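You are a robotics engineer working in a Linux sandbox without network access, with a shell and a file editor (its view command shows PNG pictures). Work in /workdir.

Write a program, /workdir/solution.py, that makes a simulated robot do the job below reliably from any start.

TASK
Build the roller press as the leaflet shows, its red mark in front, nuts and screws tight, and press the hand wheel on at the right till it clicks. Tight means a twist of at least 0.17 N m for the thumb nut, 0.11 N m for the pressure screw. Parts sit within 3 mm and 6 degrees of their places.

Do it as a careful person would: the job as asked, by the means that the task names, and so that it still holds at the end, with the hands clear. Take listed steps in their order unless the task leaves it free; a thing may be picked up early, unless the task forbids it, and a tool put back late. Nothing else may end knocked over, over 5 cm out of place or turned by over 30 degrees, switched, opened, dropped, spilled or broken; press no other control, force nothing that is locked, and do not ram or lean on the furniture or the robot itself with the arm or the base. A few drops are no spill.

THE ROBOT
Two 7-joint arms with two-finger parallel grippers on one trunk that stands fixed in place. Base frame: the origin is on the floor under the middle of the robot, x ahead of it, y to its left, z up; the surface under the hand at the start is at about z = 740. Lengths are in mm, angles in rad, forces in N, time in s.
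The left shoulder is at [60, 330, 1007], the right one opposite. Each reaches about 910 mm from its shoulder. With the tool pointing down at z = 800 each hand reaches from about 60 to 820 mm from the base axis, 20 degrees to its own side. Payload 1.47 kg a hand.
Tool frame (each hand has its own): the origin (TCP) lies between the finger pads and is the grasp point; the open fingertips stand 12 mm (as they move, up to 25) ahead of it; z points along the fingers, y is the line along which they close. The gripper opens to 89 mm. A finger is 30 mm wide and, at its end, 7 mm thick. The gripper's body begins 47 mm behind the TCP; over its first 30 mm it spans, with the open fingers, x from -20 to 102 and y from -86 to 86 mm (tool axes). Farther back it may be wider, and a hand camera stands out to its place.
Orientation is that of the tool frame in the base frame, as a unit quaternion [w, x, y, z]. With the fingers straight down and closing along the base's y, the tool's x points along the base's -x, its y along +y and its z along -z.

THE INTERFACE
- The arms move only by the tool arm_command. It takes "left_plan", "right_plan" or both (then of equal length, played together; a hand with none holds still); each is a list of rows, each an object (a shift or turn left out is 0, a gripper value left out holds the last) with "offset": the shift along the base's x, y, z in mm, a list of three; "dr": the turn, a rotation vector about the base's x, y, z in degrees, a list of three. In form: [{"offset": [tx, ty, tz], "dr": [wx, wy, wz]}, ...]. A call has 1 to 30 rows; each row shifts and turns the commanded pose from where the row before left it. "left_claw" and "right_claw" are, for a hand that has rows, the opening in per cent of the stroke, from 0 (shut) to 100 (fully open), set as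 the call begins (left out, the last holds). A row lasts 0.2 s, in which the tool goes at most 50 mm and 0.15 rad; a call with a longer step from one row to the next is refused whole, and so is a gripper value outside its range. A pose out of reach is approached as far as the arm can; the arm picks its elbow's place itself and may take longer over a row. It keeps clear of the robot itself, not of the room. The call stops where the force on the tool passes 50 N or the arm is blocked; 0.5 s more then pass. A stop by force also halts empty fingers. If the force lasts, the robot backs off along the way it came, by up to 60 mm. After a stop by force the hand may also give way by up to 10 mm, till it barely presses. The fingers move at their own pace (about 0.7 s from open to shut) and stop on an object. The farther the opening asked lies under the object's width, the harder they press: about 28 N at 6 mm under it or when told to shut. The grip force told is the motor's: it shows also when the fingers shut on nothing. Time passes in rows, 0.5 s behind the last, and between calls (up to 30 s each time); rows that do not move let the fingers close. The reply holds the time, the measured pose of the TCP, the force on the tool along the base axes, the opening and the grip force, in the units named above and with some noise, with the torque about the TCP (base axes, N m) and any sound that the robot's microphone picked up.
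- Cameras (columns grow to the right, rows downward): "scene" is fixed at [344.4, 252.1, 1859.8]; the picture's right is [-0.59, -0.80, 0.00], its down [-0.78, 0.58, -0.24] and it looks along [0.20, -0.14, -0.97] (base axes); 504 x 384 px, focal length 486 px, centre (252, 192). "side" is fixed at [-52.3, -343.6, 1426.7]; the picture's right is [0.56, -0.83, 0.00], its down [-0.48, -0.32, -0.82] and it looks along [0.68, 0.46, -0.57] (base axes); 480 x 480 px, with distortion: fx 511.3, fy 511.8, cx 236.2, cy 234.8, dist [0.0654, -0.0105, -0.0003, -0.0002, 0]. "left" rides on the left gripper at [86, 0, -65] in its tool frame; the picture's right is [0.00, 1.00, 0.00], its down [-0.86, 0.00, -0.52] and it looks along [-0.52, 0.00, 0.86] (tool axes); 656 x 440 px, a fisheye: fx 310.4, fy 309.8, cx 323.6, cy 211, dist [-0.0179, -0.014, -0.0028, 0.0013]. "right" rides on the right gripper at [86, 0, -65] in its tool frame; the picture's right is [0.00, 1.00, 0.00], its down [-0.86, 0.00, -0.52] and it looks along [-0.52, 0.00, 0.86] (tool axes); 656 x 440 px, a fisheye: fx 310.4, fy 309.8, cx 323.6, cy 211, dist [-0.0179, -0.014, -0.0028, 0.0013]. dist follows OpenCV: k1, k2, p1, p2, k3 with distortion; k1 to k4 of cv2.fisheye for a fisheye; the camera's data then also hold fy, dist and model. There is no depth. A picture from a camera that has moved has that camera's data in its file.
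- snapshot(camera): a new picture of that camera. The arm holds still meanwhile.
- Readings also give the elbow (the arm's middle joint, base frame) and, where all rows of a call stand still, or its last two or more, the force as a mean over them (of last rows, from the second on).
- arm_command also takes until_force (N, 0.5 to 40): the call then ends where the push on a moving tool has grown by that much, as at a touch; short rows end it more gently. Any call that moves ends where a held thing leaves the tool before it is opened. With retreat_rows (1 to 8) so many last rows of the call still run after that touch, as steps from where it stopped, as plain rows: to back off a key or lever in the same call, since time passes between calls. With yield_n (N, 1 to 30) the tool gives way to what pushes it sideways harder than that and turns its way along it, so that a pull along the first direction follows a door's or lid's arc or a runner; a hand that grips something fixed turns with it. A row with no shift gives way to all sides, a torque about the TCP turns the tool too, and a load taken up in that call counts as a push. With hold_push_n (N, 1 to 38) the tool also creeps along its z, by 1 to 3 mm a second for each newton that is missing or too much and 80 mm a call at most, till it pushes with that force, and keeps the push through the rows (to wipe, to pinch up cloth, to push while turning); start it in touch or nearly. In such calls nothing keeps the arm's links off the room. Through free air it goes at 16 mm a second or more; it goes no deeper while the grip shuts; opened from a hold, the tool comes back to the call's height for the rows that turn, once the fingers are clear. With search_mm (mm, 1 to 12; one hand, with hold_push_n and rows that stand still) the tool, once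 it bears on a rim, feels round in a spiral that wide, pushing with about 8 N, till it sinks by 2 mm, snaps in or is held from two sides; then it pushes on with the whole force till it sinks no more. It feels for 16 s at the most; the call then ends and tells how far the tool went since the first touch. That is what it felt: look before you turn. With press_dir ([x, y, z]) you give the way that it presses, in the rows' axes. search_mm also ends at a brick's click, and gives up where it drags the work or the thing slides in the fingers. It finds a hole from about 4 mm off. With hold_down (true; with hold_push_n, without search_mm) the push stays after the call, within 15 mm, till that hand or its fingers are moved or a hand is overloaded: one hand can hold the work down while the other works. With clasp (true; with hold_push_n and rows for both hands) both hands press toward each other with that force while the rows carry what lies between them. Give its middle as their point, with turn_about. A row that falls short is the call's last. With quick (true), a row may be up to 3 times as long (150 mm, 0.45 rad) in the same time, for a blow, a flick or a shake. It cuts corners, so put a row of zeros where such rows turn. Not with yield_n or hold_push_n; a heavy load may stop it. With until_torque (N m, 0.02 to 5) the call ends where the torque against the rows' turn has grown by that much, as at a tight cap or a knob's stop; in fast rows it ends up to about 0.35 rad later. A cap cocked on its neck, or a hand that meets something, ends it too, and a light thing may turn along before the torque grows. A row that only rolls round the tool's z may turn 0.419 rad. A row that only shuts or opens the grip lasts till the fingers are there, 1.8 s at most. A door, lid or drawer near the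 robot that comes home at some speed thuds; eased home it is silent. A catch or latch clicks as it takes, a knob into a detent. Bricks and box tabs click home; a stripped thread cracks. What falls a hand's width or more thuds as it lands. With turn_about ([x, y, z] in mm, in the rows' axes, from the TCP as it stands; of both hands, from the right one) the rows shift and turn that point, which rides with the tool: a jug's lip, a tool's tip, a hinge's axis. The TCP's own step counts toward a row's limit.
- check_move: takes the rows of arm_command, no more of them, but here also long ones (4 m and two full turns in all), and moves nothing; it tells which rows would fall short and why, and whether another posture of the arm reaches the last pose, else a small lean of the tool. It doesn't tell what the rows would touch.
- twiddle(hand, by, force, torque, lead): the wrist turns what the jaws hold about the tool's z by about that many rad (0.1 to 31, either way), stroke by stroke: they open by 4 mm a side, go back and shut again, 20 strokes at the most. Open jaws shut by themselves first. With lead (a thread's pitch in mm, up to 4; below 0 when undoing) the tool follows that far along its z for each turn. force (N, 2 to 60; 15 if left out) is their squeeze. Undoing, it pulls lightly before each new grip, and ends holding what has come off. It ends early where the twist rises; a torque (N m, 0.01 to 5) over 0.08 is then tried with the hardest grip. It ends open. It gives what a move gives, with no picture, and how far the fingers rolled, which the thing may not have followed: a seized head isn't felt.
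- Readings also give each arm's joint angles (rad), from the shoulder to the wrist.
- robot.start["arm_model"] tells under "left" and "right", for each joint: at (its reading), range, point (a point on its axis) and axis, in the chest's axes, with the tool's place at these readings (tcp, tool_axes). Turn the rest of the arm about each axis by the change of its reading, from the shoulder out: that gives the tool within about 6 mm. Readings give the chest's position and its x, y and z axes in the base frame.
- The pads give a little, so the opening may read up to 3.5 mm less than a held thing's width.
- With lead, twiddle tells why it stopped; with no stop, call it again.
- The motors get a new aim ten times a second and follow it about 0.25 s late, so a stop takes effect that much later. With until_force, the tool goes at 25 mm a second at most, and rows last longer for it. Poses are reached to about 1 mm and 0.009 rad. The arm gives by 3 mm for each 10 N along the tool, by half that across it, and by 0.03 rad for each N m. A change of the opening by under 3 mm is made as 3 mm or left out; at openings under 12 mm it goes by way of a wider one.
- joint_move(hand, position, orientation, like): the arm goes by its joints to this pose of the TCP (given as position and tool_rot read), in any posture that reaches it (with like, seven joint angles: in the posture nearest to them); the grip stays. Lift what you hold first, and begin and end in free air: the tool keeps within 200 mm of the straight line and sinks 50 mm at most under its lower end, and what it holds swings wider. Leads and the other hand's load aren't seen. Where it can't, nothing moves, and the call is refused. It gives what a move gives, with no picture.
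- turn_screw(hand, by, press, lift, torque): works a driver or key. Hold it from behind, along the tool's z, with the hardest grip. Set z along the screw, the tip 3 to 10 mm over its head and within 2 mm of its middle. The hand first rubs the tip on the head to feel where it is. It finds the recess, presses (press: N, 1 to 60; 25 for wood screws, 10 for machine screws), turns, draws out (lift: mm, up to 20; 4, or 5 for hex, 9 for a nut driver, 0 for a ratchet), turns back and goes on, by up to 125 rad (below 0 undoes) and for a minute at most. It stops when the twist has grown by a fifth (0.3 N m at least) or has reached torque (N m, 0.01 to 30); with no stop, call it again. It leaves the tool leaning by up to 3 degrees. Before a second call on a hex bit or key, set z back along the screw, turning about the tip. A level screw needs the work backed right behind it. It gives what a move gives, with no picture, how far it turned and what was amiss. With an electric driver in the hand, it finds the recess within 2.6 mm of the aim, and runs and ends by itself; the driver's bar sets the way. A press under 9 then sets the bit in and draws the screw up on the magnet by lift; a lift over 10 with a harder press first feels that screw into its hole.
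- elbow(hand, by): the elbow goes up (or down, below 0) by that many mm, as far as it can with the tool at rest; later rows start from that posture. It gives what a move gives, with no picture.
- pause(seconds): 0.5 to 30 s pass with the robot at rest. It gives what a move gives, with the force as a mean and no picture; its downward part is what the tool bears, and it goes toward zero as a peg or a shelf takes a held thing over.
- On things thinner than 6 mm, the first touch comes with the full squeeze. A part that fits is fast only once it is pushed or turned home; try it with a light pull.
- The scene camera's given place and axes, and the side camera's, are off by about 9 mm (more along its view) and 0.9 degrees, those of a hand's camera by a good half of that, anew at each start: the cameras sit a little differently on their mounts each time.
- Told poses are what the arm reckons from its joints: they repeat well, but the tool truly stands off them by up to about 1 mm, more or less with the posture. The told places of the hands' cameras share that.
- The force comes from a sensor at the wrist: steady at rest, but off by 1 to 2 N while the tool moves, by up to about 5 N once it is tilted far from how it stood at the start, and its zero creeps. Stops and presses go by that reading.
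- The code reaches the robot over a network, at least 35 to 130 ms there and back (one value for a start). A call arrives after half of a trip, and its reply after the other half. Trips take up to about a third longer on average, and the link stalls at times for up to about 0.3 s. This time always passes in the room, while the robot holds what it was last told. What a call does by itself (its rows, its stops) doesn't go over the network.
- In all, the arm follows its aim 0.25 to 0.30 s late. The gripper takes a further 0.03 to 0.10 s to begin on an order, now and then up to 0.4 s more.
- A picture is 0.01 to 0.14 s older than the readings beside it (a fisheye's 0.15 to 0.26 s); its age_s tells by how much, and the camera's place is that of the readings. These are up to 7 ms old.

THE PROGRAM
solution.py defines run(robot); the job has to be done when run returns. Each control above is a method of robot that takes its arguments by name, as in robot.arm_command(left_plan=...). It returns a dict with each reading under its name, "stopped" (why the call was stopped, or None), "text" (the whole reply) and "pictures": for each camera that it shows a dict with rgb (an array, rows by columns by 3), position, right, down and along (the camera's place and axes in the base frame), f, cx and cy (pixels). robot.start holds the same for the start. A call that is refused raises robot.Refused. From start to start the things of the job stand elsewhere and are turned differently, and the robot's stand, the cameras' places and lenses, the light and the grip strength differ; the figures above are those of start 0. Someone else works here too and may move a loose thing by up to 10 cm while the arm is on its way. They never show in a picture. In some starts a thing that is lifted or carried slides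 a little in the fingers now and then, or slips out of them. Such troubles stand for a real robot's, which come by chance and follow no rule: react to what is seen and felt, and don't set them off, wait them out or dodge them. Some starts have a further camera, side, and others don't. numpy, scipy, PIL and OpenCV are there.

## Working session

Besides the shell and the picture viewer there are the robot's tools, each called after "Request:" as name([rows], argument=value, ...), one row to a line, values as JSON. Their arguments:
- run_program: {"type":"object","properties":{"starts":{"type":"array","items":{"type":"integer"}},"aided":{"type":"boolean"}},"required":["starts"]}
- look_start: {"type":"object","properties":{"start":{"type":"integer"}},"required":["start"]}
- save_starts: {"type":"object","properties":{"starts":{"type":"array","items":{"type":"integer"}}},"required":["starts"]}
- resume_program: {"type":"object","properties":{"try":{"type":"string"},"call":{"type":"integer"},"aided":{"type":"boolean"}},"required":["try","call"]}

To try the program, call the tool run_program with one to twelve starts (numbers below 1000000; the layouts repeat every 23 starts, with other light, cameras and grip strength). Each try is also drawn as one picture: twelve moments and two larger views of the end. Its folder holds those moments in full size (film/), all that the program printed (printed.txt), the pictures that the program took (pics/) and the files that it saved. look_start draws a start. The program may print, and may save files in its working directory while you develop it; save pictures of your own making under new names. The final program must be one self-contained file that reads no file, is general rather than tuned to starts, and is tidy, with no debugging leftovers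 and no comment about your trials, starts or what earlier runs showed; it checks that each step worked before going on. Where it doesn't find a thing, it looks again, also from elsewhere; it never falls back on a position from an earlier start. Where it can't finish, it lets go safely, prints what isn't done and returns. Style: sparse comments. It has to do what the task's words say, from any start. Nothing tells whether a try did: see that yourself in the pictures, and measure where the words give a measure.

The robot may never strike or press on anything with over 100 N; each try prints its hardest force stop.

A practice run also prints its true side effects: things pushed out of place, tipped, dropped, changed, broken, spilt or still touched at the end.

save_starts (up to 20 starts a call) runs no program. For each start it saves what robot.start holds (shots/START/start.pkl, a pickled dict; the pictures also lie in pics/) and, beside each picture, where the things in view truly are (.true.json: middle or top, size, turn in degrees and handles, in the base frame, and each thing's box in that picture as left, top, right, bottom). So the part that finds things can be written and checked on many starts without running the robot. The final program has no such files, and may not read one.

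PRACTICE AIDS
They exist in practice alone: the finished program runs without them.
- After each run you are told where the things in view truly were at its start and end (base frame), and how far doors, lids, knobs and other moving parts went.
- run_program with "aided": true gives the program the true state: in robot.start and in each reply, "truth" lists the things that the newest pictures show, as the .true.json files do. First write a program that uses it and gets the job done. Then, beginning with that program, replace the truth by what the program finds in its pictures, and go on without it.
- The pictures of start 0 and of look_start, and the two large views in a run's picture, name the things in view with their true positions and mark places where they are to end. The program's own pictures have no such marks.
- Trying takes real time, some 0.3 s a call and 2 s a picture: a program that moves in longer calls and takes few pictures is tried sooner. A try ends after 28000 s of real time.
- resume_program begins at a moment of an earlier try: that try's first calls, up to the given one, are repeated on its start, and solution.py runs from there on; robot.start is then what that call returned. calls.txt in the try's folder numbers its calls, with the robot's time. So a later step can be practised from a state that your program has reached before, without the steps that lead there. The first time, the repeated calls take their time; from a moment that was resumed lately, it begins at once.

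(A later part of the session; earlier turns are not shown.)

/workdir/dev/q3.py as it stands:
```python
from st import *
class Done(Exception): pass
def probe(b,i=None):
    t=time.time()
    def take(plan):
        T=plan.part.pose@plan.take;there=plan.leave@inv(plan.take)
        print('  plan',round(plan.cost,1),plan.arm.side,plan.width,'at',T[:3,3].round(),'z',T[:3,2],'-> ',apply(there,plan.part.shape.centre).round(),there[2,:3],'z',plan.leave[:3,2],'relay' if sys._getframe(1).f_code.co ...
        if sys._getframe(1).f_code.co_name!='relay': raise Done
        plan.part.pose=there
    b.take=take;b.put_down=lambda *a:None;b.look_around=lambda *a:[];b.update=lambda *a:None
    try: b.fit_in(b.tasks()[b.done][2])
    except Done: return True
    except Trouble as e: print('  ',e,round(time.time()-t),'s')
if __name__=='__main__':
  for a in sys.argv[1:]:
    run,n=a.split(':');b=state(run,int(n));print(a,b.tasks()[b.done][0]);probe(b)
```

Request:
run_program(starts=[1023,1024,1025,1026,1027,1028,1029,1030,1031,1032], aided=false)

```text
start 1023: the program ran to its end; ended at 2692 s after 910 calls; force stops 0; side effects: none; picture: runs/043_start1023/film.png
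truly, at the start (base frame, mm): press base middle [622.0, 134.0, 809.0], turned -89.0 degrees; bed roller middle [688.0, -69.0, 762.0], turned -179.0 degrees; drive roller middle [753.0, -82.0, 762.0], turned -179.0 degrees; side cheek middle [674.0, 270.0, 792.0], turned -89.0 degrees; thin runner middle [629.0, -70.0, 754.0], turned -179.0 degrees; brass bearing middle [636.0, 440.0, 758.0], turned 23.0 degrees; brass bearing middle [505.0, 408.0, 758.0], turned -89.0 degrees; red bridge middle [623.0, -206.0, 757.0], turned -89.0 degrees; side cheek middle [673.0, 332.0, 792.0], turned -89.0 degrees; thin runner middle [579.0, -71.0, 754.0], turned -179.0 degrees; brass bearing middle [508.0, 535.0, 758.0], turned -14.0 degrees; brass bearing middle [503.0, 476.0, 758.0], turned -89.0 degrees; red bridge middle [624.0, -261.0, 757.0], turned -89.0 degrees; sliding bed middle [751.0, 498.0, 762.0], turned -23.0 degrees; thumb nut middle [509.0, 7.0, 753.0], turned -89.0 degrees; thumb nut middle [510.0, -46.0, 753.0], turned -89.0 degrees
truly, at the end (base frame, mm): press base middle [625.0, 133.0, 809.0], turned -89.0 degrees; bed roller middle [626.0, 132.0, 787.0], turned -179.0 degrees; drive roller middle [625.0, 120.0, 825.0], turned 180.0 degrees; side cheek middle [625.0, 195.0, 806.0], turned -89.0 degrees; thin runner middle [556.0, 131.0, 795.0], turned -179.0 degrees; brass bearing middle [627.0, 70.0, 782.0], turned -89.0 degrees; brass bearing middle [625.0, 196.0, 830.0], turned -89.0 degrees; red bridge middle [627.0, 71.0, 857.0], turned 91.0 degrees; side cheek middle [626.0, 70.0, 806.0], turned -89.0 degrees; thin runner middle [696.0, 133.0, 795.0], turned -179.0 degrees; brass bearing middle [625.0, 195.0, 782.0], turned 91.0 degrees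; brass bearing middle [626.0, 71.0, 830.0], turned 91.0 degrees; red bridge middle [625.0, 196.0, 857.0], turned -89.0 degrees; sliding bed middle [626.0, 132.0, 814.0], turned 91.0 degrees; thumb nut middle [653.0, 197.0, 869.0], turned -75.0 degrees; thumb nut middle [597.0, 70.0, 869.0], turned 73.0 degrees
Looking again, as the drive roller is not in its seat.
Looking again, as the bearing slipped out of the fingers.
Looking again, as the bearing slipped out of the fingers.
Looking again, as the thumb nut slipped out of the fingers.
A thumb nut bears a twist of 0.25 N m.
A thumb nut bears a twist of 0.21 N m.
A thumb nut bears a twist of 0.29 N m.
A thumb nut bears a twist of 0.27 N m.
The press is built: nuts and screws were turned till they held, and the wheel clicked.

start 1024: the program ran to its end; ended at 2637 s after 953 calls; force stops 0; side effects: none; picture: runs/043_start1024/film.png
truly, at the start (base frame, mm): press base middle [624.0, 127.0, 809.0], turned 4.0 degrees; bed roller middle [667.0, -75.0, 762.0], turned -180.0 degrees; drive roller middle [732.0, -88.0, 762.0], turned -180.0 degrees; side cheek middle [660.0, 265.0, 792.0], turned -90.0 degrees; thin runner middle [608.0, -75.0, 754.0], turned -180.0 degrees; brass bearing middle [492.0, 310.0, 758.0], turned -67.0 degrees; brass bearing middle [493.0, 406.0, 758.0], turned -90.0 degrees; red bridge middle [600.0, -210.0, 757.0], turned -90.0 degrees; side cheek middle [660.0, 327.0, 792.0], turned -90.0 degrees; thin runner middle [558.0, -75.0, 754.0], turned -180.0 degrees; brass bearing middle [739.0, 366.0, 758.0], turned 79.0 degrees; brass bearing middle [493.0, 474.0, 758.0], turned -90.0 degrees; red bridge middle [600.0, -265.0, 757.0], turned -90.0 degrees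; sliding bed middle [641.0, 504.0, 763.0], turned 94.0 degrees; thumb nut middle [490.0, 5.0, 753.0], turned -90.0 degrees; thumb nut middle [490.0, -48.0, 753.0], turned -90.0 degrees
truly, at the end (base frame, mm): press base middle [621.0, 136.0, 809.0], turned -90.0 degrees; bed roller middle [621.0, 135.0, 787.0], turned -180.0 degrees; drive roller middle [621.0, 123.0, 825.0], turned 180.0 degrees; side cheek middle [621.0, 198.0, 806.0], turned -90.0 degrees; thin runner middle [691.0, 135.0, 795.0], turned 0.0 degrees; brass bearing middle [622.0, 72.0, 782.0], turned -90.0 degrees; brass bearing middle [621.0, 73.0, 830.0], turned -90.0 degrees; red bridge middle [621.0, 198.0, 857.0], turned -90.0 degrees; side cheek middle [621.0, 73.0, 806.0], turned -90.0 degrees; thin runner middle [551.0, 135.0, 795.0], turned 0.0 degrees; brass bearing middle [621.0, 198.0, 782.0], turned 90.0 degrees; brass bearing middle [621.0, 198.0, 830.0], turned -90.0 degrees; red bridge middle [621.0, 73.0, 857.0], turned 90.0 degrees; sliding bed middle [620.0, 135.0, 814.0], turned -90.0 degrees; thumb nut middle [591.0, 198.0, 869.0], turned -10.0 degrees; thumb nut middle [650.0, 73.0, 869.0], turned -49.0 degrees
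A thumb nut bears a twist of 0.20 N m.
A thumb nut bears a twist of 0.26 N m.
A thumb nut bears a twist of 0.33 N m.
A thumb nut bears a twist of 0.27 N m.
The press is built: nuts and screws were turned till they held, and the wheel clicked.

start 1025: the program ran to its end; ended at 1702 s after 512 calls; force stops 0; side effects: none; picture: runs/043_start1025/film.png
truly, at the start (base frame, mm): press base middle [609.0, 16.0, 809.0], turned -92.0 degrees; bed roller middle [767.0, -175.0, 762.0], turned -180.0 degrees; drive roller middle [832.0, -188.0, 762.0], turned -180.0 degrees; side cheek middle [760.0, 165.0, 792.0], turned -90.0 degrees; thin runner middle [708.0, -175.0, 754.0], turned -180.0 degrees; brass bearing middle [604.0, 180.0, 758.0], turned -40.0 degrees; brass bearing middle [593.0, 306.0, 758.0], turned -90.0 degrees; red bridge middle [700.0, -310.0, 757.0], turned -90.0 degrees; side cheek middle [760.0, 227.0, 792.0], turned -90.0 degrees; thin runner middle [658.0, -175.0, 754.0], turned -180.0 degrees; brass bearing middle [592.0, 253.0, 758.0], turned 31.0 degrees; brass bearing middle [593.0, 374.0, 758.0], turned -90.0 degrees; red bridge middle [700.0, -365.0, 757.0], turned -90.0 degrees; sliding bed middle [761.0, 378.0, 765.0], turned 76.0 degrees; thumb nut middle [590.0, -95.0, 753.0], turned -90.0 degrees; thumb nut middle [590.0, -148.0, 753.0], turned -90.0 degrees
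truly, at the end (base frame, mm): press base middle [609.0, 16.0, 809.0], turned -92.0 degrees; bed roller middle [609.0, 17.0, 787.0], turned 178.0 degrees; drive roller middle [608.0, 5.0, 825.0], turned 178.0 degrees; side cheek middle [611.0, 80.0, 806.0], turned 88.0 degrees; thin runner middle [539.0, 19.0, 795.0], turned 178.0 degrees; brass bearing middle [607.0, -46.0, 782.0], turned -92.0 degrees; brass bearing middle [607.0, -46.0, 830.0], turned 88.0 degrees; red bridge middle [607.0, -46.0, 857.0], turned 88.0 degrees; side cheek middle [607.0, -46.0, 806.0], turned -92.0 degrees; thin runner middle [679.0, 15.0, 795.0], turned 178.0 degrees; brass bearing middle [611.0, 79.0, 782.0], turned 89.0 degrees; brass bearing middle [611.0, 80.0, 830.0], turned -92.0 degrees; red bridge middle [611.0, 79.0, 857.0], turned 88.0 degrees; sliding bed middle [612.0, 16.0, 814.0], turned 88.0 degrees; thumb nut middle [555.0, -105.0, 753.0], turned -69.0 degrees; thumb nut middle [640.0, 78.0, 869.0], turned 29.0 degrees
Looking again, as the bearing slipped out of the fingers.
Looking again, as the thumb nut slipped out of the fingers.
Looking again, as a thumb nut lies the other way round.
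Looking again, as no way was found to take the thumb nut.
Looking again, as no way was found to take the thumb nut.
Looking again, as no way was found to take the thumb nut.
Looking again, as no way was found to take the thumb nut.
Looking again, as no way was found to take the thumb nut.
Looking again, as no way was found to take the thumb nut.
Giving up, as no way was found to take the thumb nut. Not done: fit a thumb nut, screw a thumb nut down, tighten a thumb nut, fit a pressure screw, screw a pressure screw down, tighten a pressure screw, fit a hand wheel, press the hand wheel on, check the press.

start 1026: the program ran to its end; ended at 2245 s after 781 calls; force stops 0; side effects: none; picture: runs/043_start1026/film.png
truly, at the start (base frame, mm): press base middle [689.0, 199.0, 809.0], turned -86.0 degrees; bed roller middle [672.0, -18.0, 762.0], turned -180.0 degrees; drive roller middle [737.0, -31.0, 762.0], turned -180.0 degrees; side cheek middle [663.0, 322.0, 792.0], turned -90.0 degrees; thin runner middle [613.0, -18.0, 754.0], turned -180.0 degrees; brass bearing middle [460.0, 326.0, 758.0], turned 34.0 degrees; brass bearing middle [496.0, 462.0, 758.0], turned -90.0 degrees; red bridge middle [605.0, -153.0, 757.0], turned -90.0 degrees; side cheek middle [663.0, 384.0, 792.0], turned -90.0 degrees; thin runner middle [563.0, -18.0, 754.0], turned -180.0 degrees; brass bearing middle [459.0, 401.0, 758.0], turned -137.0 degrees; brass bearing middle [496.0, 530.0, 758.0], turned -90.0 degrees; red bridge middle [606.0, -208.0, 757.0], turned -90.0 degrees; sliding bed middle [647.0, 558.0, 762.0], turned 134.0 degrees; thumb nut middle [495.0, 61.0, 753.0], turned -90.0 degrees; thumb nut middle [495.0, 8.0, 753.0], turned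 -90.0 degrees
truly, at the end (base frame, mm): press base middle [624.0, 198.0, 809.0], turned -87.0 degrees; bed roller middle [624.0, 198.0, 787.0], turned 2.0 degrees; drive roller middle [624.0, 186.0, 825.0], turned -179.0 degrees; side cheek middle [622.0, 260.0, 806.0], turned -88.0 degrees; thin runner middle [694.0, 200.0, 795.0], turned 2.0 degrees; brass bearing middle [626.0, 135.0, 782.0], turned 92.0 degrees; brass bearing middle [622.0, 261.0, 830.0], turned -88.0 degrees; red bridge middle [621.0, 260.0, 857.0], turned -87.0 degrees; side cheek middle [626.0, 135.0, 806.0], turned -87.0 degrees; thin runner middle [554.0, 194.0, 795.0], turned 2.0 degrees; brass bearing middle [622.0, 260.0, 782.0], turned -88.0 degrees; brass bearing middle [626.0, 136.0, 830.0], turned 92.0 degrees; red bridge middle [627.0, 135.0, 857.0], turned -86.0 degrees; sliding bed middle [623.0, 198.0, 814.0], turned -88.0 degrees; thumb nut middle [650.0, 262.0, 869.0], turned 97.0 degrees; thumb nut middle [656.0, 136.0, 869.0], turned 176.0 degrees
A thumb nut bears a twist of 0.26 N m.
A thumb nut bears a twist of 0.30 N m.
A thumb nut bears a twist of 0.27 N m.
A thumb nut bears a twist of 0.29 N m.
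The press is built: nuts and screws were turned till they held, and the wheel clicked.

start 1027: the program ran to its end; ended at 2368 s after 814 calls; force stops 0; side effects: none; picture: runs/043_start1027/film.png
truly, at the start (base frame, mm): press base middle [623.0, 38.0, 809.0], turned -89.0 degrees; bed roller middle [689.0, -166.0, 762.0], turned -179.0 degrees; drive roller middle [754.0, -179.0, 762.0], turned -179.0 degrees; side cheek middle [676.0, 174.0, 792.0], turned -89.0 degrees; thin runner middle [630.0, -167.0, 754.0], turned -179.0 degrees; brass bearing middle [492.0, 161.0, 758.0], turned 58.0 degrees; brass bearing middle [506.0, 312.0, 758.0], turned -89.0 degrees; red bridge middle [624.0, -302.0, 757.0], turned -89.0 degrees; side cheek middle [675.0, 236.0, 792.0], turned -89.0 degrees; thin runner middle [580.0, -168.0, 754.0], turned -179.0 degrees; brass bearing middle [563.0, 285.0, 758.0], turned 23.0 degrees; brass bearing middle [505.0, 380.0, 758.0], turned -89.0 degrees; red bridge middle [625.0, -357.0, 757.0], turned -89.0 degrees; sliding bed middle [693.0, 383.0, 762.0], turned 164.0 degrees; thumb nut middle [510.0, -89.0, 753.0], turned -89.0 degrees; thumb nut middle [511.0, -142.0, 753.0], turned -89.0 degrees
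truly, at the end (base frame, mm): press base middle [627.0, 28.0, 809.0], turned -89.0 degrees; bed roller middle [627.0, 28.0, 787.0], turned -179.0 degrees; drive roller middle [626.0, 17.0, 825.0], turned -179.0 degrees; side cheek middle [626.0, 91.0, 806.0], turned -89.0 degrees; thin runner middle [556.0, 27.0, 795.0], turned -179.0 degrees; brass bearing middle [627.0, -35.0, 782.0], turned 91.0 degrees; brass bearing middle [627.0, -34.0, 830.0], turned -89.0 degrees; red bridge middle [627.0, -35.0, 857.0], turned 91.0 degrees; side cheek middle [627.0, -34.0, 806.0], turned -89.0 degrees; thin runner middle [697.0, 29.0, 795.0], turned 1.0 degrees; brass bearing middle [626.0, 91.0, 782.0], turned -90.0 degrees; brass bearing middle [626.0, 91.0, 830.0], turned -89.0 degrees; red bridge middle [627.0, 92.0, 857.0], turned -89.0 degrees; sliding bed middle [627.0, 28.0, 814.0], turned 91.0 degrees; thumb nut middle [599.0, -35.0, 869.0], turned 88.0 degrees; thumb nut middle [655.0, 92.0, 869.0], turned -121.0 degrees
A thumb nut bears a twist of 0.28 N m.
A thumb nut bears a twist of 0.26 N m.
A thumb nut bears a twist of 0.22 N m.
A thumb nut bears a twist of 0.21 N m.
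In doubt: a cheek does not look seated.
In doubt: a cheek does not look seated.
In doubt: a bridge does not look seated.
In doubt: a hand wheel does not look seated.
In doubt: a bearing does not look seated.
In doubt: a pressure screw does not look seated.
In doubt: a pressure screw does not look seated.
In doubt: a thumb nut does not look seated.
In doubt: a thumb nut does not look seated.
In doubt: a thumb nut does not look seated.
In doubt: a thumb nut does not look seated.

start 1028: the program ran to its end; ended at 2194 s after 728 calls; force stops 0; side effects: none; picture: runs/043_start1028/film.png
truly, at the start (base frame, mm): press base middle [605.0, 180.0, 809.0], turned -90.0 degrees; bed roller middle [667.0, -25.0, 762.0], turned -180.0 degrees; drive roller middle [732.0, -38.0, 762.0], turned -180.0 degrees; side cheek middle [660.0, 315.0, 792.0], turned -90.0 degrees; thin runner middle [608.0, -25.0, 754.0], turned -180.0 degrees; brass bearing middle [463.0, 306.0, 758.0], turned -25.0 degrees; brass bearing middle [493.0, 456.0, 758.0], turned -90.0 degrees; red bridge middle [600.0, -160.0, 757.0], turned -90.0 degrees; side cheek middle [660.0, 377.0, 792.0], turned -90.0 degrees; thin runner middle [558.0, -25.0, 754.0], turned -180.0 degrees; brass bearing middle [562.0, 545.0, 758.0], turned 73.0 degrees; brass bearing middle [493.0, 524.0, 758.0], turned -90.0 degrees; red bridge middle [600.0, -215.0, 757.0], turned -90.0 degrees; sliding bed middle [713.0, 521.0, 765.0], turned -105.0 degrees; thumb nut middle [490.0, 55.0, 753.0], turned -90.0 degrees; thumb nut middle [490.0, 2.0, 753.0], turned -90.0 degrees
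truly, at the end (base frame, mm): press base middle [606.0, 177.0, 809.0], turned -90.0 degrees; bed roller middle [607.0, 177.0, 787.0], turned -180.0 degrees; drive roller middle [606.0, 164.0, 825.0], turned 180.0 degrees; side cheek middle [607.0, 114.0, 806.0], turned -90.0 degrees; thin runner middle [676.0, 177.0, 795.0], turned 0.0 degrees; brass bearing middle [607.0, 114.0, 782.0], turned 91.0 degrees; brass bearing middle [607.0, 115.0, 830.0], turned -90.0 degrees; red bridge middle [607.0, 239.0, 857.0], turned -89.0 degrees; side cheek middle [606.0, 239.0, 806.0], turned -90.0 degrees; thin runner middle [536.0, 176.0, 795.0], turned 0.0 degrees; brass bearing middle [606.0, 239.0, 782.0], turned 90.0 degrees; brass bearing middle [607.0, 240.0, 830.0], turned -90.0 degrees; red bridge middle [607.0, 114.0, 857.0], turned -90.0 degrees; sliding bed middle [605.0, 176.0, 814.0], turned 90.0 degrees; thumb nut middle [635.0, 114.0, 869.0], turned -170.0 degrees; thumb nut middle [635.0, 240.0, 869.0], turned -107.0 degrees
A thumb nut bears a twist of 0.30 N m.
A thumb nut bears a twist of 0.35 N m.
A thumb nut bears a twist of 0.30 N m.
A thumb nut bears a twist of 0.25 N m.
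The press is built: nuts and screws were turned till they held, and the wheel clicked.

start 1029: the program ran to its end; ended at 791 s after 342 calls; force stops 0; side effects: none; picture: runs/043_start1029/film.png
truly, at the start (base frame, mm): press base middle [623.0, 81.0, 809.0], turned -89.0 degrees; bed roller middle [688.0, -123.0, 762.0], turned -179.0 degrees; drive roller middle [754.0, -136.0, 762.0], turned -179.0 degrees; side cheek middle [675.0, 217.0, 792.0], turned -89.0 degrees; thin runner middle [629.0, -124.0, 754.0], turned -179.0 degrees; brass bearing middle [540.0, 247.0, 758.0], turned -59.0 degrees; brass bearing middle [506.0, 355.0, 758.0], turned -89.0 degrees; red bridge middle [624.0, -259.0, 757.0], turned -89.0 degrees; side cheek middle [674.0, 279.0, 792.0], turned -89.0 degrees; thin runner middle [579.0, -125.0, 754.0], turned -179.0 degrees; brass bearing middle [476.0, 467.0, 758.0], turned 79.0 degrees; brass bearing middle [505.0, 423.0, 758.0], turned -89.0 degrees; red bridge middle [624.0, -314.0, 757.0], turned -89.0 degrees; sliding bed middle [675.0, 428.0, 765.0], turned 78.0 degrees; thumb nut middle [510.0, -46.0, 753.0], turned -89.0 degrees; thumb nut middle [511.0, -99.0, 753.0], turned -89.0 degrees
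truly, at the end (base frame, mm): press base middle [623.0, 81.0, 809.0], turned -89.0 degrees; bed roller middle [622.0, 80.0, 787.0], turned -179.0 degrees; drive roller middle [754.0, -136.0, 762.0], turned -179.0 degrees; side cheek middle [623.0, 18.0, 806.0], turned -89.0 degrees; thin runner middle [552.0, 79.0, 795.0], turned -179.0 degrees; brass bearing middle [621.0, 143.0, 782.0], turned 91.0 degrees; brass bearing middle [623.0, 17.0, 782.0], turned 91.0 degrees; red bridge middle [624.0, -259.0, 757.0], turned -89.0 degrees; side cheek middle [621.0, 143.0, 806.0], turned -89.0 degrees; thin runner middle [692.0, 81.0, 795.0], turned -179.0 degrees; brass bearing middle [476.0, 467.0, 758.0], turned 79.0 degrees; brass bearing middle [505.0, 423.0, 758.0], turned -89.0 degrees; red bridge middle [624.0, -314.0, 757.0], turned -89.0 degrees; sliding bed middle [675.0, 428.0, 765.0], turned 78.0 degrees; thumb nut middle [510.0, -46.0, 753.0], turned -89.0 degrees; thumb nut middle [511.0, -99.0, 753.0], turned -89.0 degrees
Looking again, as the left arm did not get where it was sent.
Looking again, as the cheek slipped out of the fingers.
Looking again, as no way was found to take the sliding bed.
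Looking again, as no way was found to take the sliding bed.
Looking again, as no way was found to take the sliding bed.
Looking again, as no way was found to take the sliding bed.
Looking again, as no way was found to take the sliding bed.
Looking again, as no way was found to take the sliding bed.
Looking again, as no way was found to take the sliding bed.
Looking again, as no way was found to take the sliding bed.
Giving up, as no way was found to take the sliding bed. Not done: fit a sliding bed, centre the sliding bed, fit a drive roller, fit a bearing, fit a bridge, fit a thumb nut, screw a thumb nut down, tighten a thumb nut, fit a pressure screw, screw a pressure screw down, tighten a pressure screw, fit a hand wheel, press the hand wheel on, check the press.

start 1030: the program ran to its end; ended at 2244 s after 709 calls; force stops 0; side effects: none; picture: runs/043_start1030/film.png
truly, at the start (base frame, mm): press base middle [605.0, 130.0, 809.0], turned -90.0 degrees; bed roller middle [667.0, -75.0, 762.0], turned -180.0 degrees; drive roller middle [732.0, -88.0, 762.0], turned -180.0 degrees; side cheek middle [660.0, 265.0, 792.0], turned -90.0 degrees; thin runner middle [608.0, -75.0, 754.0], turned -180.0 degrees; brass bearing middle [479.0, 544.0, 758.0], turned -47.0 degrees; brass bearing middle [493.0, 406.0, 758.0], turned -90.0 degrees; red bridge middle [600.0, -210.0, 757.0], turned -90.0 degrees; side cheek middle [660.0, 327.0, 792.0], turned -90.0 degrees; thin runner middle [558.0, -75.0, 754.0], turned -180.0 degrees; brass bearing middle [476.0, 353.0, 758.0], turned -50.0 degrees; brass bearing middle [493.0, 474.0, 758.0], turned -90.0 degrees; red bridge middle [600.0, -265.0, 757.0], turned -90.0 degrees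; sliding bed middle [646.0, 493.0, 762.0], turned 163.0 degrees; thumb nut middle [490.0, 5.0, 753.0], turned -90.0 degrees; thumb nut middle [490.0, -48.0, 753.0], turned -90.0 degrees
truly, at the end (base frame, mm): press base middle [606.0, 130.0, 809.0], turned -90.0 degrees; bed roller middle [606.0, 130.0, 787.0], turned 180.0 degrees; drive roller middle [606.0, 117.0, 825.0], turned 179.0 degrees; side cheek middle [606.0, 67.0, 806.0], turned -90.0 degrees; thin runner middle [536.0, 130.0, 795.0], turned 179.0 degrees; brass bearing middle [607.0, 192.0, 782.0], turned -90.0 degrees; brass bearing middle [607.0, 193.0, 830.0], turned -90.0 degrees; red bridge middle [607.0, 193.0, 857.0], turned -90.0 degrees; side cheek middle [607.0, 192.0, 806.0], turned -90.0 degrees; thin runner middle [676.0, 129.0, 795.0], turned 0.0 degrees; brass bearing middle [606.0, 67.0, 782.0], turned -90.0 degrees; brass bearing middle [605.0, 68.0, 830.0], turned 90.0 degrees; red bridge middle [606.0, 67.0, 857.0], turned 91.0 degrees; sliding bed middle [605.0, 131.0, 814.0], turned -90.0 degrees; thumb nut middle [635.0, 193.0, 869.0], turned -108.0 degrees; thumb nut middle [635.0, 67.0, 869.0], turned -141.0 degrees
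A thumb nut bears a twist of 0.41 N m.
A thumb nut bears a twist of 0.33 N m.
A thumb nut bears a twist of 0.30 N m.
A thumb nut bears a twist of 0.26 N m.
The press is built: nuts and screws were turned till they held, and the wheel clicked.

start 1031: the program ran to its end; ended at 1714 s after 604 calls; force stops 0; side effects: none; picture: runs/043_start1031/film.png
truly, at the start (base frame, mm): press base middle [675.0, 177.0, 809.0], turned -91.0 degrees; bed roller middle [734.0, -28.0, 762.0], turned 179.0 degrees; drive roller middle [799.0, -43.0, 762.0], turned 179.0 degrees; side cheek middle [732.0, 312.0, 792.0], turned -91.0 degrees; thin runner middle [675.0, -28.0, 754.0], turned 179.0 degrees; brass bearing middle [524.0, 338.0, 758.0], turned 51.0 degrees; brass bearing middle [567.0, 455.0, 758.0], turned -91.0 degrees; red bridge middle [665.0, -162.0, 757.0], turned -91.0 degrees; side cheek middle [732.0, 374.0, 792.0], turned -91.0 degrees; thin runner middle [625.0, -27.0, 754.0], turned 179.0 degrees; brass bearing middle [613.0, 612.0, 758.0], turned 88.0 degrees; brass bearing middle [567.0, 523.0, 758.0], turned -91.0 degrees; red bridge middle [664.0, -217.0, 757.0], turned -91.0 degrees; sliding bed middle [778.0, 537.0, 764.0], turned 134.0 degrees; thumb nut middle [558.0, 54.0, 753.0], turned -91.0 degrees; thumb nut middle [557.0, 1.0, 753.0], turned -91.0 degrees
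truly, at the end (base frame, mm): press base middle [675.0, 177.0, 809.0], turned -91.0 degrees; bed roller middle [674.0, 177.0, 787.0], turned 180.0 degrees; drive roller middle [675.0, 163.0, 825.0], turned 180.0 degrees; side cheek middle [675.0, 240.0, 806.0], turned -91.0 degrees; thin runner middle [605.0, 177.0, 795.0], turned -1.0 degrees; brass bearing middle [674.0, 115.0, 782.0], turned 90.0 degrees; brass bearing middle [675.0, 240.0, 830.0], turned -91.0 degrees; red bridge middle [675.0, 241.0, 857.0], turned -91.0 degrees; side cheek middle [674.0, 114.0, 806.0], turned -91.0 degrees; thin runner middle [744.0, 176.0, 795.0], turned 180.0 degrees; brass bearing middle [675.0, 241.0, 782.0], turned -90.0 degrees; brass bearing middle [674.0, 115.0, 830.0], turned -91.0 degrees; red bridge middle [674.0, 115.0, 857.0], turned -90.0 degrees; sliding bed middle [675.0, 178.0, 814.0], turned 89.0 degrees; thumb nut middle [705.0, 240.0, 869.0], turned -115.0 degrees; thumb nut middle [647.0, 241.0, 869.0], turned 112.0 degrees
Looking again, as the bridge slipped out of the fingers.
Looking again, as the thumb nut slipped out of the fingers.
Looking again, as a thumb nut lies the other way round.
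Looking again, as a thumb nut lies the other way round.
Looking again, as a thumb nut lies the other way round.
Looking again, as a thumb nut lies the other way round.
Looking again, as a thumb nut lies the other way round.
Looking again, as a thumb nut lies the other way round.
Looking again, as a thumb nut lies the other way round.
Looking again, as a thumb nut lies the other way round.
Looking again, as a thumb nut lies the other way round.
Giving up, as a thumb nut lies the other way round. Not done: fit a thumb nut, screw a thumb nut down, tighten a thumb nut, fit a pressure screw, screw a pressure screw down, tighten a pressure screw, fit a hand wheel, press the hand wheel on, check the press.

start 1032: the program ran to its end; ended at 2270 s after 718 calls; force stops 0; side effects: none; picture: runs/043_start1032/film.png
truly, at the start (base frame, mm): press base middle [659.0, 142.0, 809.0], turned -90.0 degrees; bed roller middle [721.0, -63.0, 762.0], turned 180.0 degrees; drive roller middle [786.0, -77.0, 762.0], turned 180.0 degrees; side cheek middle [714.0, 277.0, 792.0], turned -90.0 degrees; thin runner middle [662.0, -63.0, 754.0], turned 180.0 degrees; brass bearing middle [507.0, 291.0, 758.0], turned -157.0 degrees; brass bearing middle [548.0, 418.0, 758.0], turned -90.0 degrees; red bridge middle [653.0, -198.0, 757.0], turned -90.0 degrees; side cheek middle [715.0, 339.0, 792.0], turned -90.0 degrees; thin runner middle [612.0, -63.0, 754.0], turned 180.0 degrees; brass bearing middle [522.0, 544.0, 758.0], turned 179.0 degrees; brass bearing middle [548.0, 486.0, 758.0], turned -90.0 degrees; red bridge middle [653.0, -253.0, 757.0], turned -90.0 degrees; sliding bed middle [733.0, 501.0, 764.0], turned -97.0 degrees; thumb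 nut middle [544.0, 17.0, 753.0], turned -90.0 degrees; thumb nut middle [543.0, -36.0, 753.0], turned -90.0 degrees
truly, at the end (base frame, mm): press base middle [659.0, 142.0, 809.0], turned -90.0 degrees; bed roller middle [660.0, 142.0, 787.0], turned 179.0 degrees; drive roller middle [659.0, 130.0, 825.0], turned 179.0 degrees; side cheek middle [659.0, 79.0, 806.0], turned -91.0 degrees; thin runner middle [589.0, 143.0, 795.0], turned -1.0 degrees; brass bearing middle [661.0, 204.0, 782.0], turned -90.0 degrees; brass bearing middle [660.0, 205.0, 830.0], turned -91.0 degrees; red bridge middle [661.0, 205.0, 857.0], turned -90.0 degrees; side cheek middle [660.0, 204.0, 806.0], turned -91.0 degrees; thin runner middle [730.0, 140.0, 795.0], turned -1.0 degrees; brass bearing middle [659.0, 79.0, 782.0], turned -91.0 degrees; brass bearing middle [658.0, 80.0, 830.0], turned -91.0 degrees; red bridge middle [660.0, 79.0, 857.0], turned -90.0 degrees; sliding bed middle [660.0, 142.0, 814.0], turned -91.0 degrees; thumb nut middle [688.0, 79.0, 869.0], turned -19.0 degrees; thumb nut middle [630.0, 79.0, 869.0], turned 73.0 degrees
A thumb nut bears a twist of 0.28 N m.
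A thumb nut bears a twist of 0.30 N m.
A thumb nut bears a twist of 0.36 N m.
A thumb nut bears a twist of 0.35 N m.
The press is built: nuts and screws were turned till they held, and the wheel clicked.
```

```bash
cd /workdir && cat dev/st.py && cat dev/q7.py && for s in 1025 1027 1029 1031; do ls runs/043_start$s; ls runs/043_start$s/pics | wc -l; done
```

```text
from n1 import *
import io
ALL=[*FRAME,*NUTS,*SCREWS,HAND_WHEEL];_K={k.name:k for k in KINDS+[STAND]}
def state(run,n):
    class U(pickle.Unpickler):
        def persistent_load(s,p): return ALL[p[1]] if p[0]=='t' else _K[p[1]] if p[0]=='k' else None if p[0]=='r' else _K[p[1]].shape if p[0]=='s' else globals()[p[1]]
    b=U(open(f'/workdir/runs/{run}/state_{n}.pkl','rb')).load();b.mirages=[];return b
def views_of(b,run,ns,S=None):
    S=S or shots(run);out=[]
    for n in ns:
        if n in S:
            pic=S[n]['pic'];out.append(View(pic,b.arms[S[n]['side']=='right'],hand_shape(round(S[n]['w']),grown=1.5)))
    return out
def pic_view(b,run,name,w=89):
    d=json.load(open(f'/workdir/runs/{run}/pics/{name}.json'));d['rgb']=np.array(Image.open(f'/workdir/runs/{run}/pics/{name}.png').convert('RGB'))
    return View(d,b.arms['right' in name],hand_shape(w,grown=1.5))
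def survey_of(run,like=('039_start8',0)):
    J=state(*like);names=[os.path.basename(f)[:-4] for f in sorted(glob.glob(f'/workdir/runs/{run}/pics/*.png'))][4:13]
    Arm.swing_to=lambda *a:None
    J.overview=lambda:[pic_view(J,run,n) for n in names]
    J.survey();del J.overview;return J
from q3 import *
run='041_start1020';J=survey_of(run)
print([(f.centre.round().tolist(),(f.shape.hi-f.shape.lo).round().tolist()) for f in J.fixed[3:]])
print([(p.kind.name,p.centre.round().tolist()) for p in J.loose(SCREW)+J.loose(WHEEL)])
b=state('039_start8',658);b.arms,b.fixed,b.board,b.half=J.arms,J.fixed,J.board,J.half
b.parts=[p for p in b.parts if p.seat is not None or p.kind is BASE]+J.loose(WHEEL)
for ns in ((830,832,834),(839,841,843),(848,850,852)):
    V=[pic_view(b,run,f'{i}_right') for i in ns];b.update(V,.5)
    print([(p.kind.name,p.centre.round().tolist(),p.pose[:3,2].round(2).tolist(),round(p.quality,2),p.level) for p in b.parts if p.seat is None][1:])
    keep=[(p,p.pose) for p in b.parts];probe(b)
    for p,T in keep: p.pose=T
pickle.dump([(f.shape.solids[0] if not hasattr(f,'kind') else None,f.pose) for f in b.fixed],open('f1020.pkl','wb')) if 0 else 0
calls.txt
film
film.png
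pics
printed.txt
solution.py
228
calls.txt
film
film.png
pics
printed.txt
solution.py
252
calls.txt
film
film.png
pics
printed.txt
solution.py
152
calls.txt
film
film.png
pics
printed.txt
solution.py
270
```

View /workdir/runs/043_start1029/film.png

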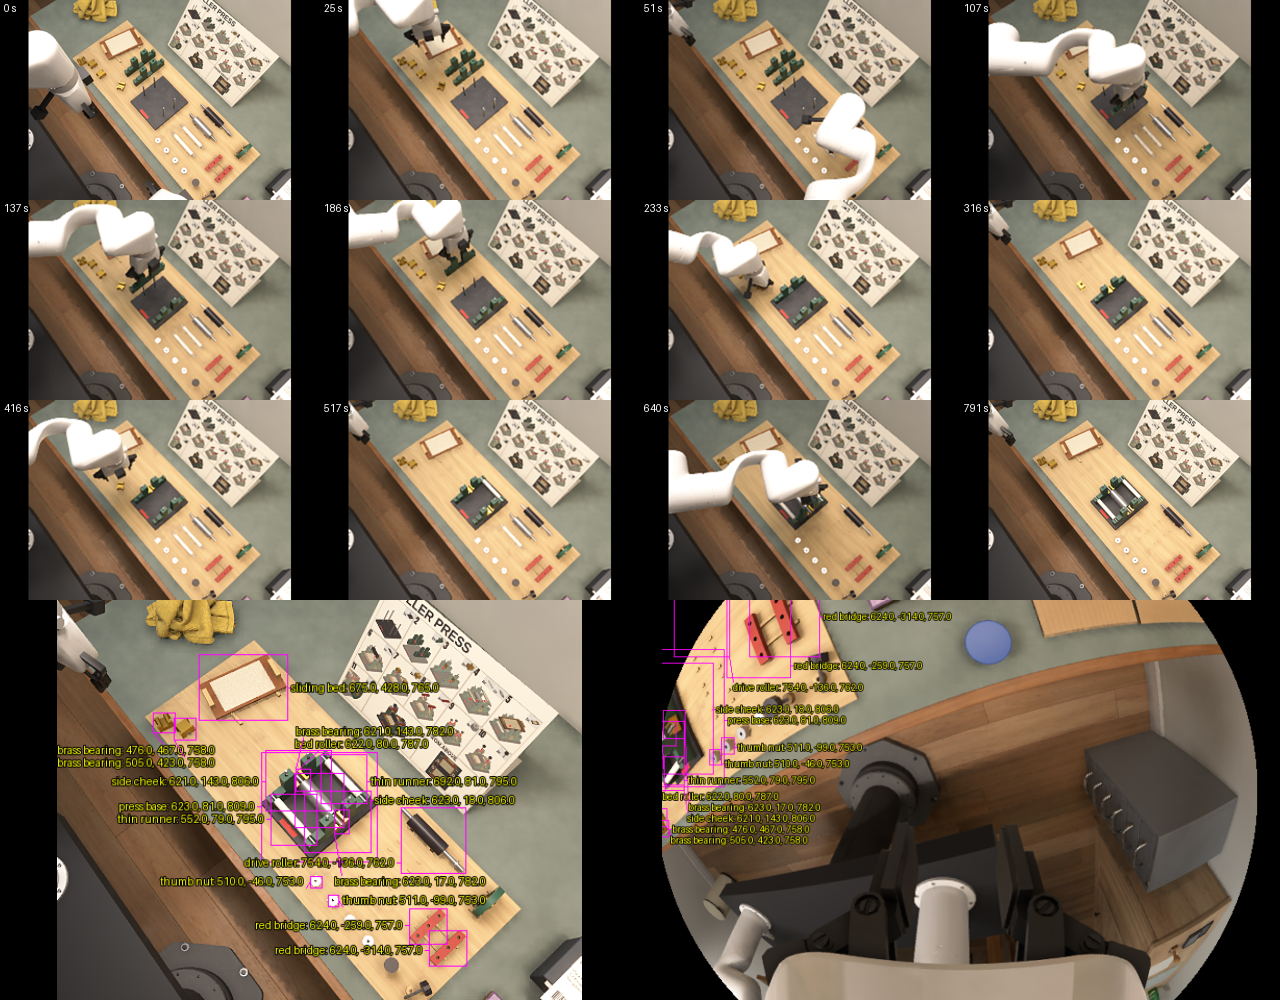

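```bash
cd /workdir && cat dev/q3.py dev/n1.py && ls runs/043_start1029/pics | grep png | tr '\n' ' ' && sed -n 1,70p runs/043_start1029/calls.txt | cut -c1-220
```

```text
from st import *
class Done(Exception): pass
def probe(b,i=None):
    t=time.time()
    def take(plan):
        T=plan.part.pose@plan.take;there=plan.leave@inv(plan.take)
        print('  plan',round(plan.cost,1),plan.arm.side,plan.width,'at',T[:3,3].round(),'z',T[:3,2],'-> ',apply(there,plan.part.shape.centre).round(),there[2,:3],'z',plan.leave[:3,2],'relay' if sys._getframe(1).f_code.co_name=='relay' else 'direct',round(time.time()-t),'s')
        if sys._getframe(1).f_code.co_name!='relay': raise Done
        plan.part.pose=there
    b.take=take;b.put_down=lambda *a:None;b.look_around=lambda *a:[];b.update=lambda *a:None
    try: b.fit_in(b.tasks()[b.done][2])
    except Done: return True
    except Trouble as e: print('  ',e,round(time.time()-t),'s')
if __name__=='__main__':
  for a in sys.argv[1:]:
    run,n=a.split(':');b=state(run,int(n));print(a,b.tasks()[b.done][0]);probe(b)
from dv import *
# crops round nut in given snapshots
def shots(run):
    L=load(run);marks=[(i,k['n']) for i,(nm,k,r) in enumerate(L) if nm=='mark']
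    n=marks[0][1]-sum(nm not in('mark','fit','start') for nm,k,r in L[:marks[0][0]]) if marks else 0
    out={};last={}
    for nm,k,r in L[1:]:
        if nm not in('mark','fit'): n+=1
        if nm=='snapshot': pn=n;out[n]=dict(pic=r['pictures'][k['camera']],w=last.get(k['camera']+'_width',89),side=k['camera'],fits=[],truth=r.get('truth'))
        elif isinstance(r,dict): last=r
        elif nm=='fit' and out: out[pn]['fits'].append(k)
    return out
def view(s,k=None):
    k=k or s['fits'][0]
    class a: mount=k['mount']
    v=View(s['pic'],a,hand_shape(round(s['w']),grown=1.5));v.tool=k['tool'];return v
if __name__=='__main__':
    ims=[];S={}
    for a in sys.argv[1:]:
        run,n=a.split(':');S[run]=S.get(run) or shots(run);s=S[run][int(n)]
        k=[f for f in s['fits'] if 'nut' in f['kind']][0];v=view(s,k)
        c=v.project(k['at']);z=5
        im=cv2.resize(cv2.getRectSubPix(v.rgb,(76,76),(float(c[0]),float(c[1]))),None,fx=z,fy=z,interpolation=cv2.INTER_CUBIC)
        im=(255*(im/255)**.7).astype('u1');cv2.putText(im,a[4:],(4,22),0,.7,(0,255,255),2);ims.append(im)
    sheet(ims,4)
000_left.png 000_right.png 000_scene.png 000_side.png 005_left.png 008_left.png 011_left.png 015_left.png 019_left.png 023_right.png 026_right.png 029_right.png 033_right.png 037_left.png 045_left.png 047_left.png 060_left.png 063_left.png 082_left.png 085_left.png 087_left.png 090_left.png 096_left.png 098_left.png 112_left.png 117_left.png 124_left.png 126_left.png 137_left.png 142_right.png 149_right.png 163_left.png 165_left.png 168_left.png 171_left.png 177_left.png 189_left.png 191_left.png 196_left.png 199_left.png 206_left.png 208_left.png 234_left.png 238_left.png 245_left.png 247_left.png 259_left.png 265_right.png 271_right.png 273_right.png 285_right.png 288_right.png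 294_right.png 296_right.png 309_right.png 316_left.png 319_left.png 321_left.png 326_left.png 328_left.png 331_left.png 336_left.png 338_left.png 340_left.png 346_left.png 348_left.png 350_left.png 355_left.png 357_left.png 360_left.png 365_left.png 367_left.png 369_left.png 375_left.png 377_left.png 379_left.png 1 3.5 s joint_move
2 7.0 s joint_move
3 9.7 s arm_command
4 9.7 s snapshot
5 12.8 s arm_command
6 12.8 s snapshot
7 18.2 s arm_command
8 18.3 s snapshot
9 24.9 s arm_command
10 27.1 s arm_command
11 27.1 s snapshot
12 33.8 s arm_command
13 34.6 s arm_command
14 34.6 s snapshot
15 39.3 s arm_command
16 42.3 s arm_command
17 42.4 s snapshot
18 45.2 s arm_command
19 45.2 s snapshot
20 50.7 s arm_command
21 50.7 s snapshot
22 57.4 s arm_command
23 59.6 s arm_command
24 59.6 s snapshot
25 93.6 s arm_command
26 97.3 s arm_command
27 97.3 s snapshot
28 98.2 s arm_command
29 99.8 s arm_command
30 101.4 s arm_command
31 102.8 s arm_command
32 106.7 s arm_command
33 106.8 s snapshot
34 108.0 s arm_command
35 108.2 s snapshot
36 109.1 s arm_command
37 109.9 s arm_command
38 110.7 s arm_command
39 111.5 s arm_command
40 112.5 s arm_command
41 115.3 s arm_command
42 120.1 s arm_command
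43 121.6 s arm_command
44 122.6 s arm_command
45 124.0 s arm_command
46 124.0 s snapshot
47 127.6 s arm_command
48 127.7 s snapshot
49 128.5 s arm_command
50 130.1 s arm_command
51 131.7 s arm_command
52 133.1 s arm_command
53 136.7 s arm_command
54 137.9 s joint_move
55 138.9 s arm_command
56 140.3 s arm_command
57 141.5 s arm_command
58 145.0 s arm_command
59 146.6 s joint_move
60 148.0 s arm_command
61 149.4 s arm_command
62 156.5 s arm_command
63 159.3 s arm_command
64 159.4 s snapshot
65 164.8 s arm_command
66 164.9 s snapshot
67 170.3 s arm_command
68 170.3 s snapshot
69 185.8 s arm_command
70 185.8 s snapshot
```

```bash
cd /workdir && sed -n 336,416p solution.py; echo ......; sed -n 998,1056p solution.py; echo ......; sed -n 1625,1678p solution.py
```

```text
        u, _, vt = np.linalg.svd(np.array([picture["right"], picture["down"], picture["along"]]).T)
        self.tool = self.told = pose(picture["position"], u @ vt) @ inv(MOUNT)
        self.smooth = cv2.GaussianBlur(self.rgb.astype(np.float32), (0, 0), 0.7)
        self.colours, self.edges = {}, {}

    @property
    def camera(self):
        return self.tool @ self.arm.mount

    @property
    def eye(self):
        return self.camera[:3, 3]

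    def pixels(self, Q):
        p, r = self.data, np.hypot(Q[..., 0], Q[..., 1]) + 1e-9
        t = np.minimum(np.arctan2(r, Q[..., 2]), 1.4)
        return Q[..., :2] * (t * self.stretch(t) / r)[..., None] * [p["f"], p["fy"]] + [p["cx"], p["cy"]]

    def stretch(self, t):
        k, t2 = self.data["dist"], t * t
        return 1 + t2 * (k[0] + t2 * (k[1] + t2 * (k[2] + t2 * k[3])))

    def project(self, P):
        return self.pixels(apply(inv(self.camera), P))

    def rays(self, uv):
        p = self.data
        q = (uv - [p["cx"], p["cy"]]) / [p["f"], p["fy"]]
        t = r = np.linalg.norm(q, axis=-1, keepdims=True) + 1e-9
        for _ in range(8):
            t = r / self.stretch(t)
        return np.concatenate([q / r * np.sin(t), np.cos(t)], -1) @ self.camera[:3, :3].T

    def inside(self, uv, margin=4):
        h, w = self.rgb.shape[:2]
        u, v = uv[..., 0], uv[..., 1]
        return (np.minimum(np.minimum(u, w - 1 - u), np.minimum(v, h - 1 - v)) > margin) & (
            np.hypot(u - self.data["cx"], v - self.data["cy"]) < 318 - margin)

    def faces(self, part):
        return dist(self.eye, part.centre) < 470 and self.inside(self.project(part.centre), -part.shape.radius)

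    def sample(self, uv, image=None):
        image = self.smooth if image is None else image
        grid = np.asarray(uv, np.float32).reshape(-1, 2)
        n = len(grid)
        grid = np.vstack([grid, np.zeros((-n % 1024 + 1024, 2), np.float32)]).reshape(-1, 1024, 2)
        values = cv2.remap(image, grid, None, cv2.INTER_LINEAR, borderMode=cv2.BORDER_REPLICATE)
        return values.reshape(-1, *image.shape[2:])[:n].reshape(*uv.shape[:-1], *image.shape[2:])

    def clear(self, P, others=()):
        """Which points lie in the picture with neither the fingers nor other parts before them."""
        seen = self.inside(self.project(P))
        for shape, T in [(p.shape, p.pose) for p in others] + [(self.gripper, self.tool)]:
            if seen.any():
                back = inv(T)
                seen[seen] = ~shape.hides(apply(back, self.eye), apply(back, P[seen]))
        return seen

    def outline(self, shape, T, others=()):
        """The visible edge points of a shape: in its own frame, in pixels, and their normals in the picture."""
        local, tangent = shape.outline(apply(inv(T), self.eye))
        seen = self.clear(apply(T, local), others)
        local, tangent = local[seen], tangent[seen]
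        uv = self.project(apply(T, local))
        d = self.project(apply(T, local + 0.1 * tangent)) - uv
        length = np.linalg.norm(d, axis=1)
        keep = length > 0.3 * np.median(length) if len(d) else np.zeros(0, bool)
        return local[keep], uv[keep], unit(d[keep])[:, ::-1] * [1, -1]

    def edges_near(self, uv, normal, reach):
        """For each point, how far along its normal the most telling edge lies, and that edge's weight."""
        s = np.arange(-reach - 1.5, reach + 1.6, 0.5)
        along = normal[:, ::-1] * [1, -1]
        line = uv[:, None] + s[:, None] * normal[:, None]
        left, middle, right = (self.sample(line + k * along[:, None]) for k in (-1, 0, 1))
        profile = (left + middle + right) / 3
        across = np.linalg.norm(profile[:, 2:] - profile[:, :-2], axis=2)
        lengthwise = np.linalg.norm(right - left, axis=2)[:, 1:-1] / 2
        strength = across / (np.linalg.norm(profile[:, 1:-1], axis=2) * 0.02 + 1.6)
        a, b, c = across[:, :-2], across[:, 1:-1], across[:, 2:]
......
        for trial in trials:
            trial.pose = moved(trial.pose, by)
        other_share, _ = fit([view], trials, spread, [o for o in others if o not in parts])
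        if other_share > share + 0.05:
            share = other_share
            for part, trial in zip(parts, trials):
                part.pose = trial.pose
    return share


def within(frame, half, margin=0):
    """The cells of GRID in a rectangle."""
    return np.all(abs((GRID - frame[:2, 3]) @ frame[:2, :2]) < np.add(half, margin), -1)


def face_mark(base, views):
    """Turns the base's frame so that its mark lies on the red."""
    mark = np.array([(-85, y, 14) for y in range(-18, 19, 6)])

    def redness(T):
        P = apply(T, mark)
        return sum((v.sample(v.project(P), v.coloured(BRIDGE)) * v.clear(P)).sum() for v in views)

    base.pose = max(base.pose, base.pose @ HALF_TURN, key=redness)


# ---------------------------------------------------------------- choosing grasps

class Fixture:
    """Something that stays where it is and must not be touched."""

    def __init__(self, solid, T):
        self.shape, self.pose, self.centre = Shape([solid], step=100), T, apply(T, solid.ends.mean((0, 1)))


def surroundings(frame, half, views, parts):
    """The board, the table, the leaflet's room behind the board, and boxes round whatever lies beside it."""
    (a, b), low = half, TABLE - BOARD
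    solids = [box((-a, a), (-b, b), (-40, 0)), box((-a - 60, 600), (-900, 900), (-40, low)),
              Prism([(a + 45, low), (a + 400, low), (a + 400, 300), (a + 215, 300)], 1, -900, 900)]
    maps = np.array([from_above(v, np.where(v.covered(parts)[..., None], np.nan, v.tint - v.arm.table), TABLE) for v in views])
    bare = np.all(abs(maps) < [0.14, 0.25, 0.8], -1).any(0)
    beside = within(frame, (a - 5, b + 200)) & ~within(frame, half, 12)
    labels, count = ndimage.label(ndimage.binary_opening(beside & ~bare & np.isfinite(maps[..., 0]).any(0), iterations=3))
    for label in range(1, count + 1):
        x, y = ((GRID[labels == label] - frame[:2, 3]) @ frame[:2, :2]).T
        solids.append(box((x.min() - 6, x.max() + 6), (y.min() - 6, y.max() + 6), (low, 90)))
    return [Fixture(solid, frame) for solid in solids]


def clearance(shape, T, obstacles, least=30.0):
    """About the least distance of a shape from the obstacles, up to least."""
    back = inv(T)
    for o in obstacles:
        centre = apply(back, o.centre)
        if dist(centre, np.clip(centre, shape.lo, shape.hi)) < o.shape.radius + least:
            across = inv(o.pose) @ T
            for points, other in ((apply(across, shape.skin), o.shape), (apply(inv(across), o.shape.skin), shape)):
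                near = np.all((points > other.lo - least) & (points < other.hi + least), 1)
......
            raise Trouble("the press is not where it was")
        return nearest_likeness(arm.held.kind, self.base.pose @ seat, arm.held.pose) @ inv(arm.hold)

    def line_up(self, arm, seat, back):
        for _ in range(3):
            T = moved(self.sight(arm, seat), back)
            close = np.linalg.norm(np.cross((T - arm.pose)[:3, 3], unit(back))) < 2.5 and np.linalg.norm(rotvec(T, arm.pose)) < 0.03
            arm.place(T)
            if close:
                return

    def short_of(self, part, seat, way):
        return float((apply(self.base.pose @ seat, part.shape.centre) - part.centre) @ way)

    def enter(self, arm, seat, goal, depth):
        """Gets the held part so deep into its guides: lined up by sight, then by what it feels and by trying beside that."""
        way, across = goal.way, self.base.pose[:3, 1]
        for radius in (0.9, 1.4, 2.0):
            self.line_up(arm, seat, -way * (goal.entry + 3))
            arm.follow([], 2)
            over, free, idle, end = arm.pose, arm.force, arm.moment, arm.pose[:3, 3] @ way + 3 + depth
            beside = [apply(turn(way, a), radius * unit(np.cross(way, self.base.pose[:3, 0]))) for a in (0, 180, 90, 270, 45, 225, 135, 315)]
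            for _ in range(12):
                if arm.advance(way, end - arm.pose[:3, 3] @ way, 1, 4) < 0.6 and (free - arm.force) @ way < 3:
                    return
                arm.shift(1.5 * way, rest=2)
                push = arm.force - free
                if -push @ way < 2:
                    continue
                aside, lever = push - way * (push @ way), 1000 * np.cross(push, arm.moment - idle) @ across / (push @ push)
                arm.shift(-2.5 * way)
                if arm.held.kind in (RUNNER, BED) and abs(lever) > 25:
                    arm.place(moved(arm.pose, -1.3 * np.sign(lever) * across))
                elif np.linalg.norm(aside) > 1.5:
                    arm.shift(aside / 7 + 0.4 * unit(aside))
                elif beside:
                    arm.place(moved(over, beside.pop(0) + way * ((arm.pose - over)[:3, 3] @ way)))
            arm.move(over, 5)
        raise Trouble(f"the {arm.held.kind.name} did not go in")

    def thread_on(self, arm, seat):
        """Sets the held nut on its stud: lined up by sight, then by feeling round in a spiral."""
        for _ in range(4):
            self.line_up(arm, seat, 7 * Z)
            over = arm.pose
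            arm.advance(-Z, 8, 1, 3)
            arm.follow([], 2, hold_push_n=8, press_dir=[0, 0, -1], search_mm=3)
            arm.aim = arm.pose
            arm.follow([], 2)
            self.find_held(arm, arm.look())
            if -2.5 < self.short_of(arm.held, seat, -Z) < 1.4 and dist(arm.pose[:2, 3], over[:2, 3]) < 4:
                return self.release(arm)
            arm.shift((over - arm.pose)[2, 3] * Z, 4, rest=1)
        raise Trouble("the thumb nut did not go on")
```

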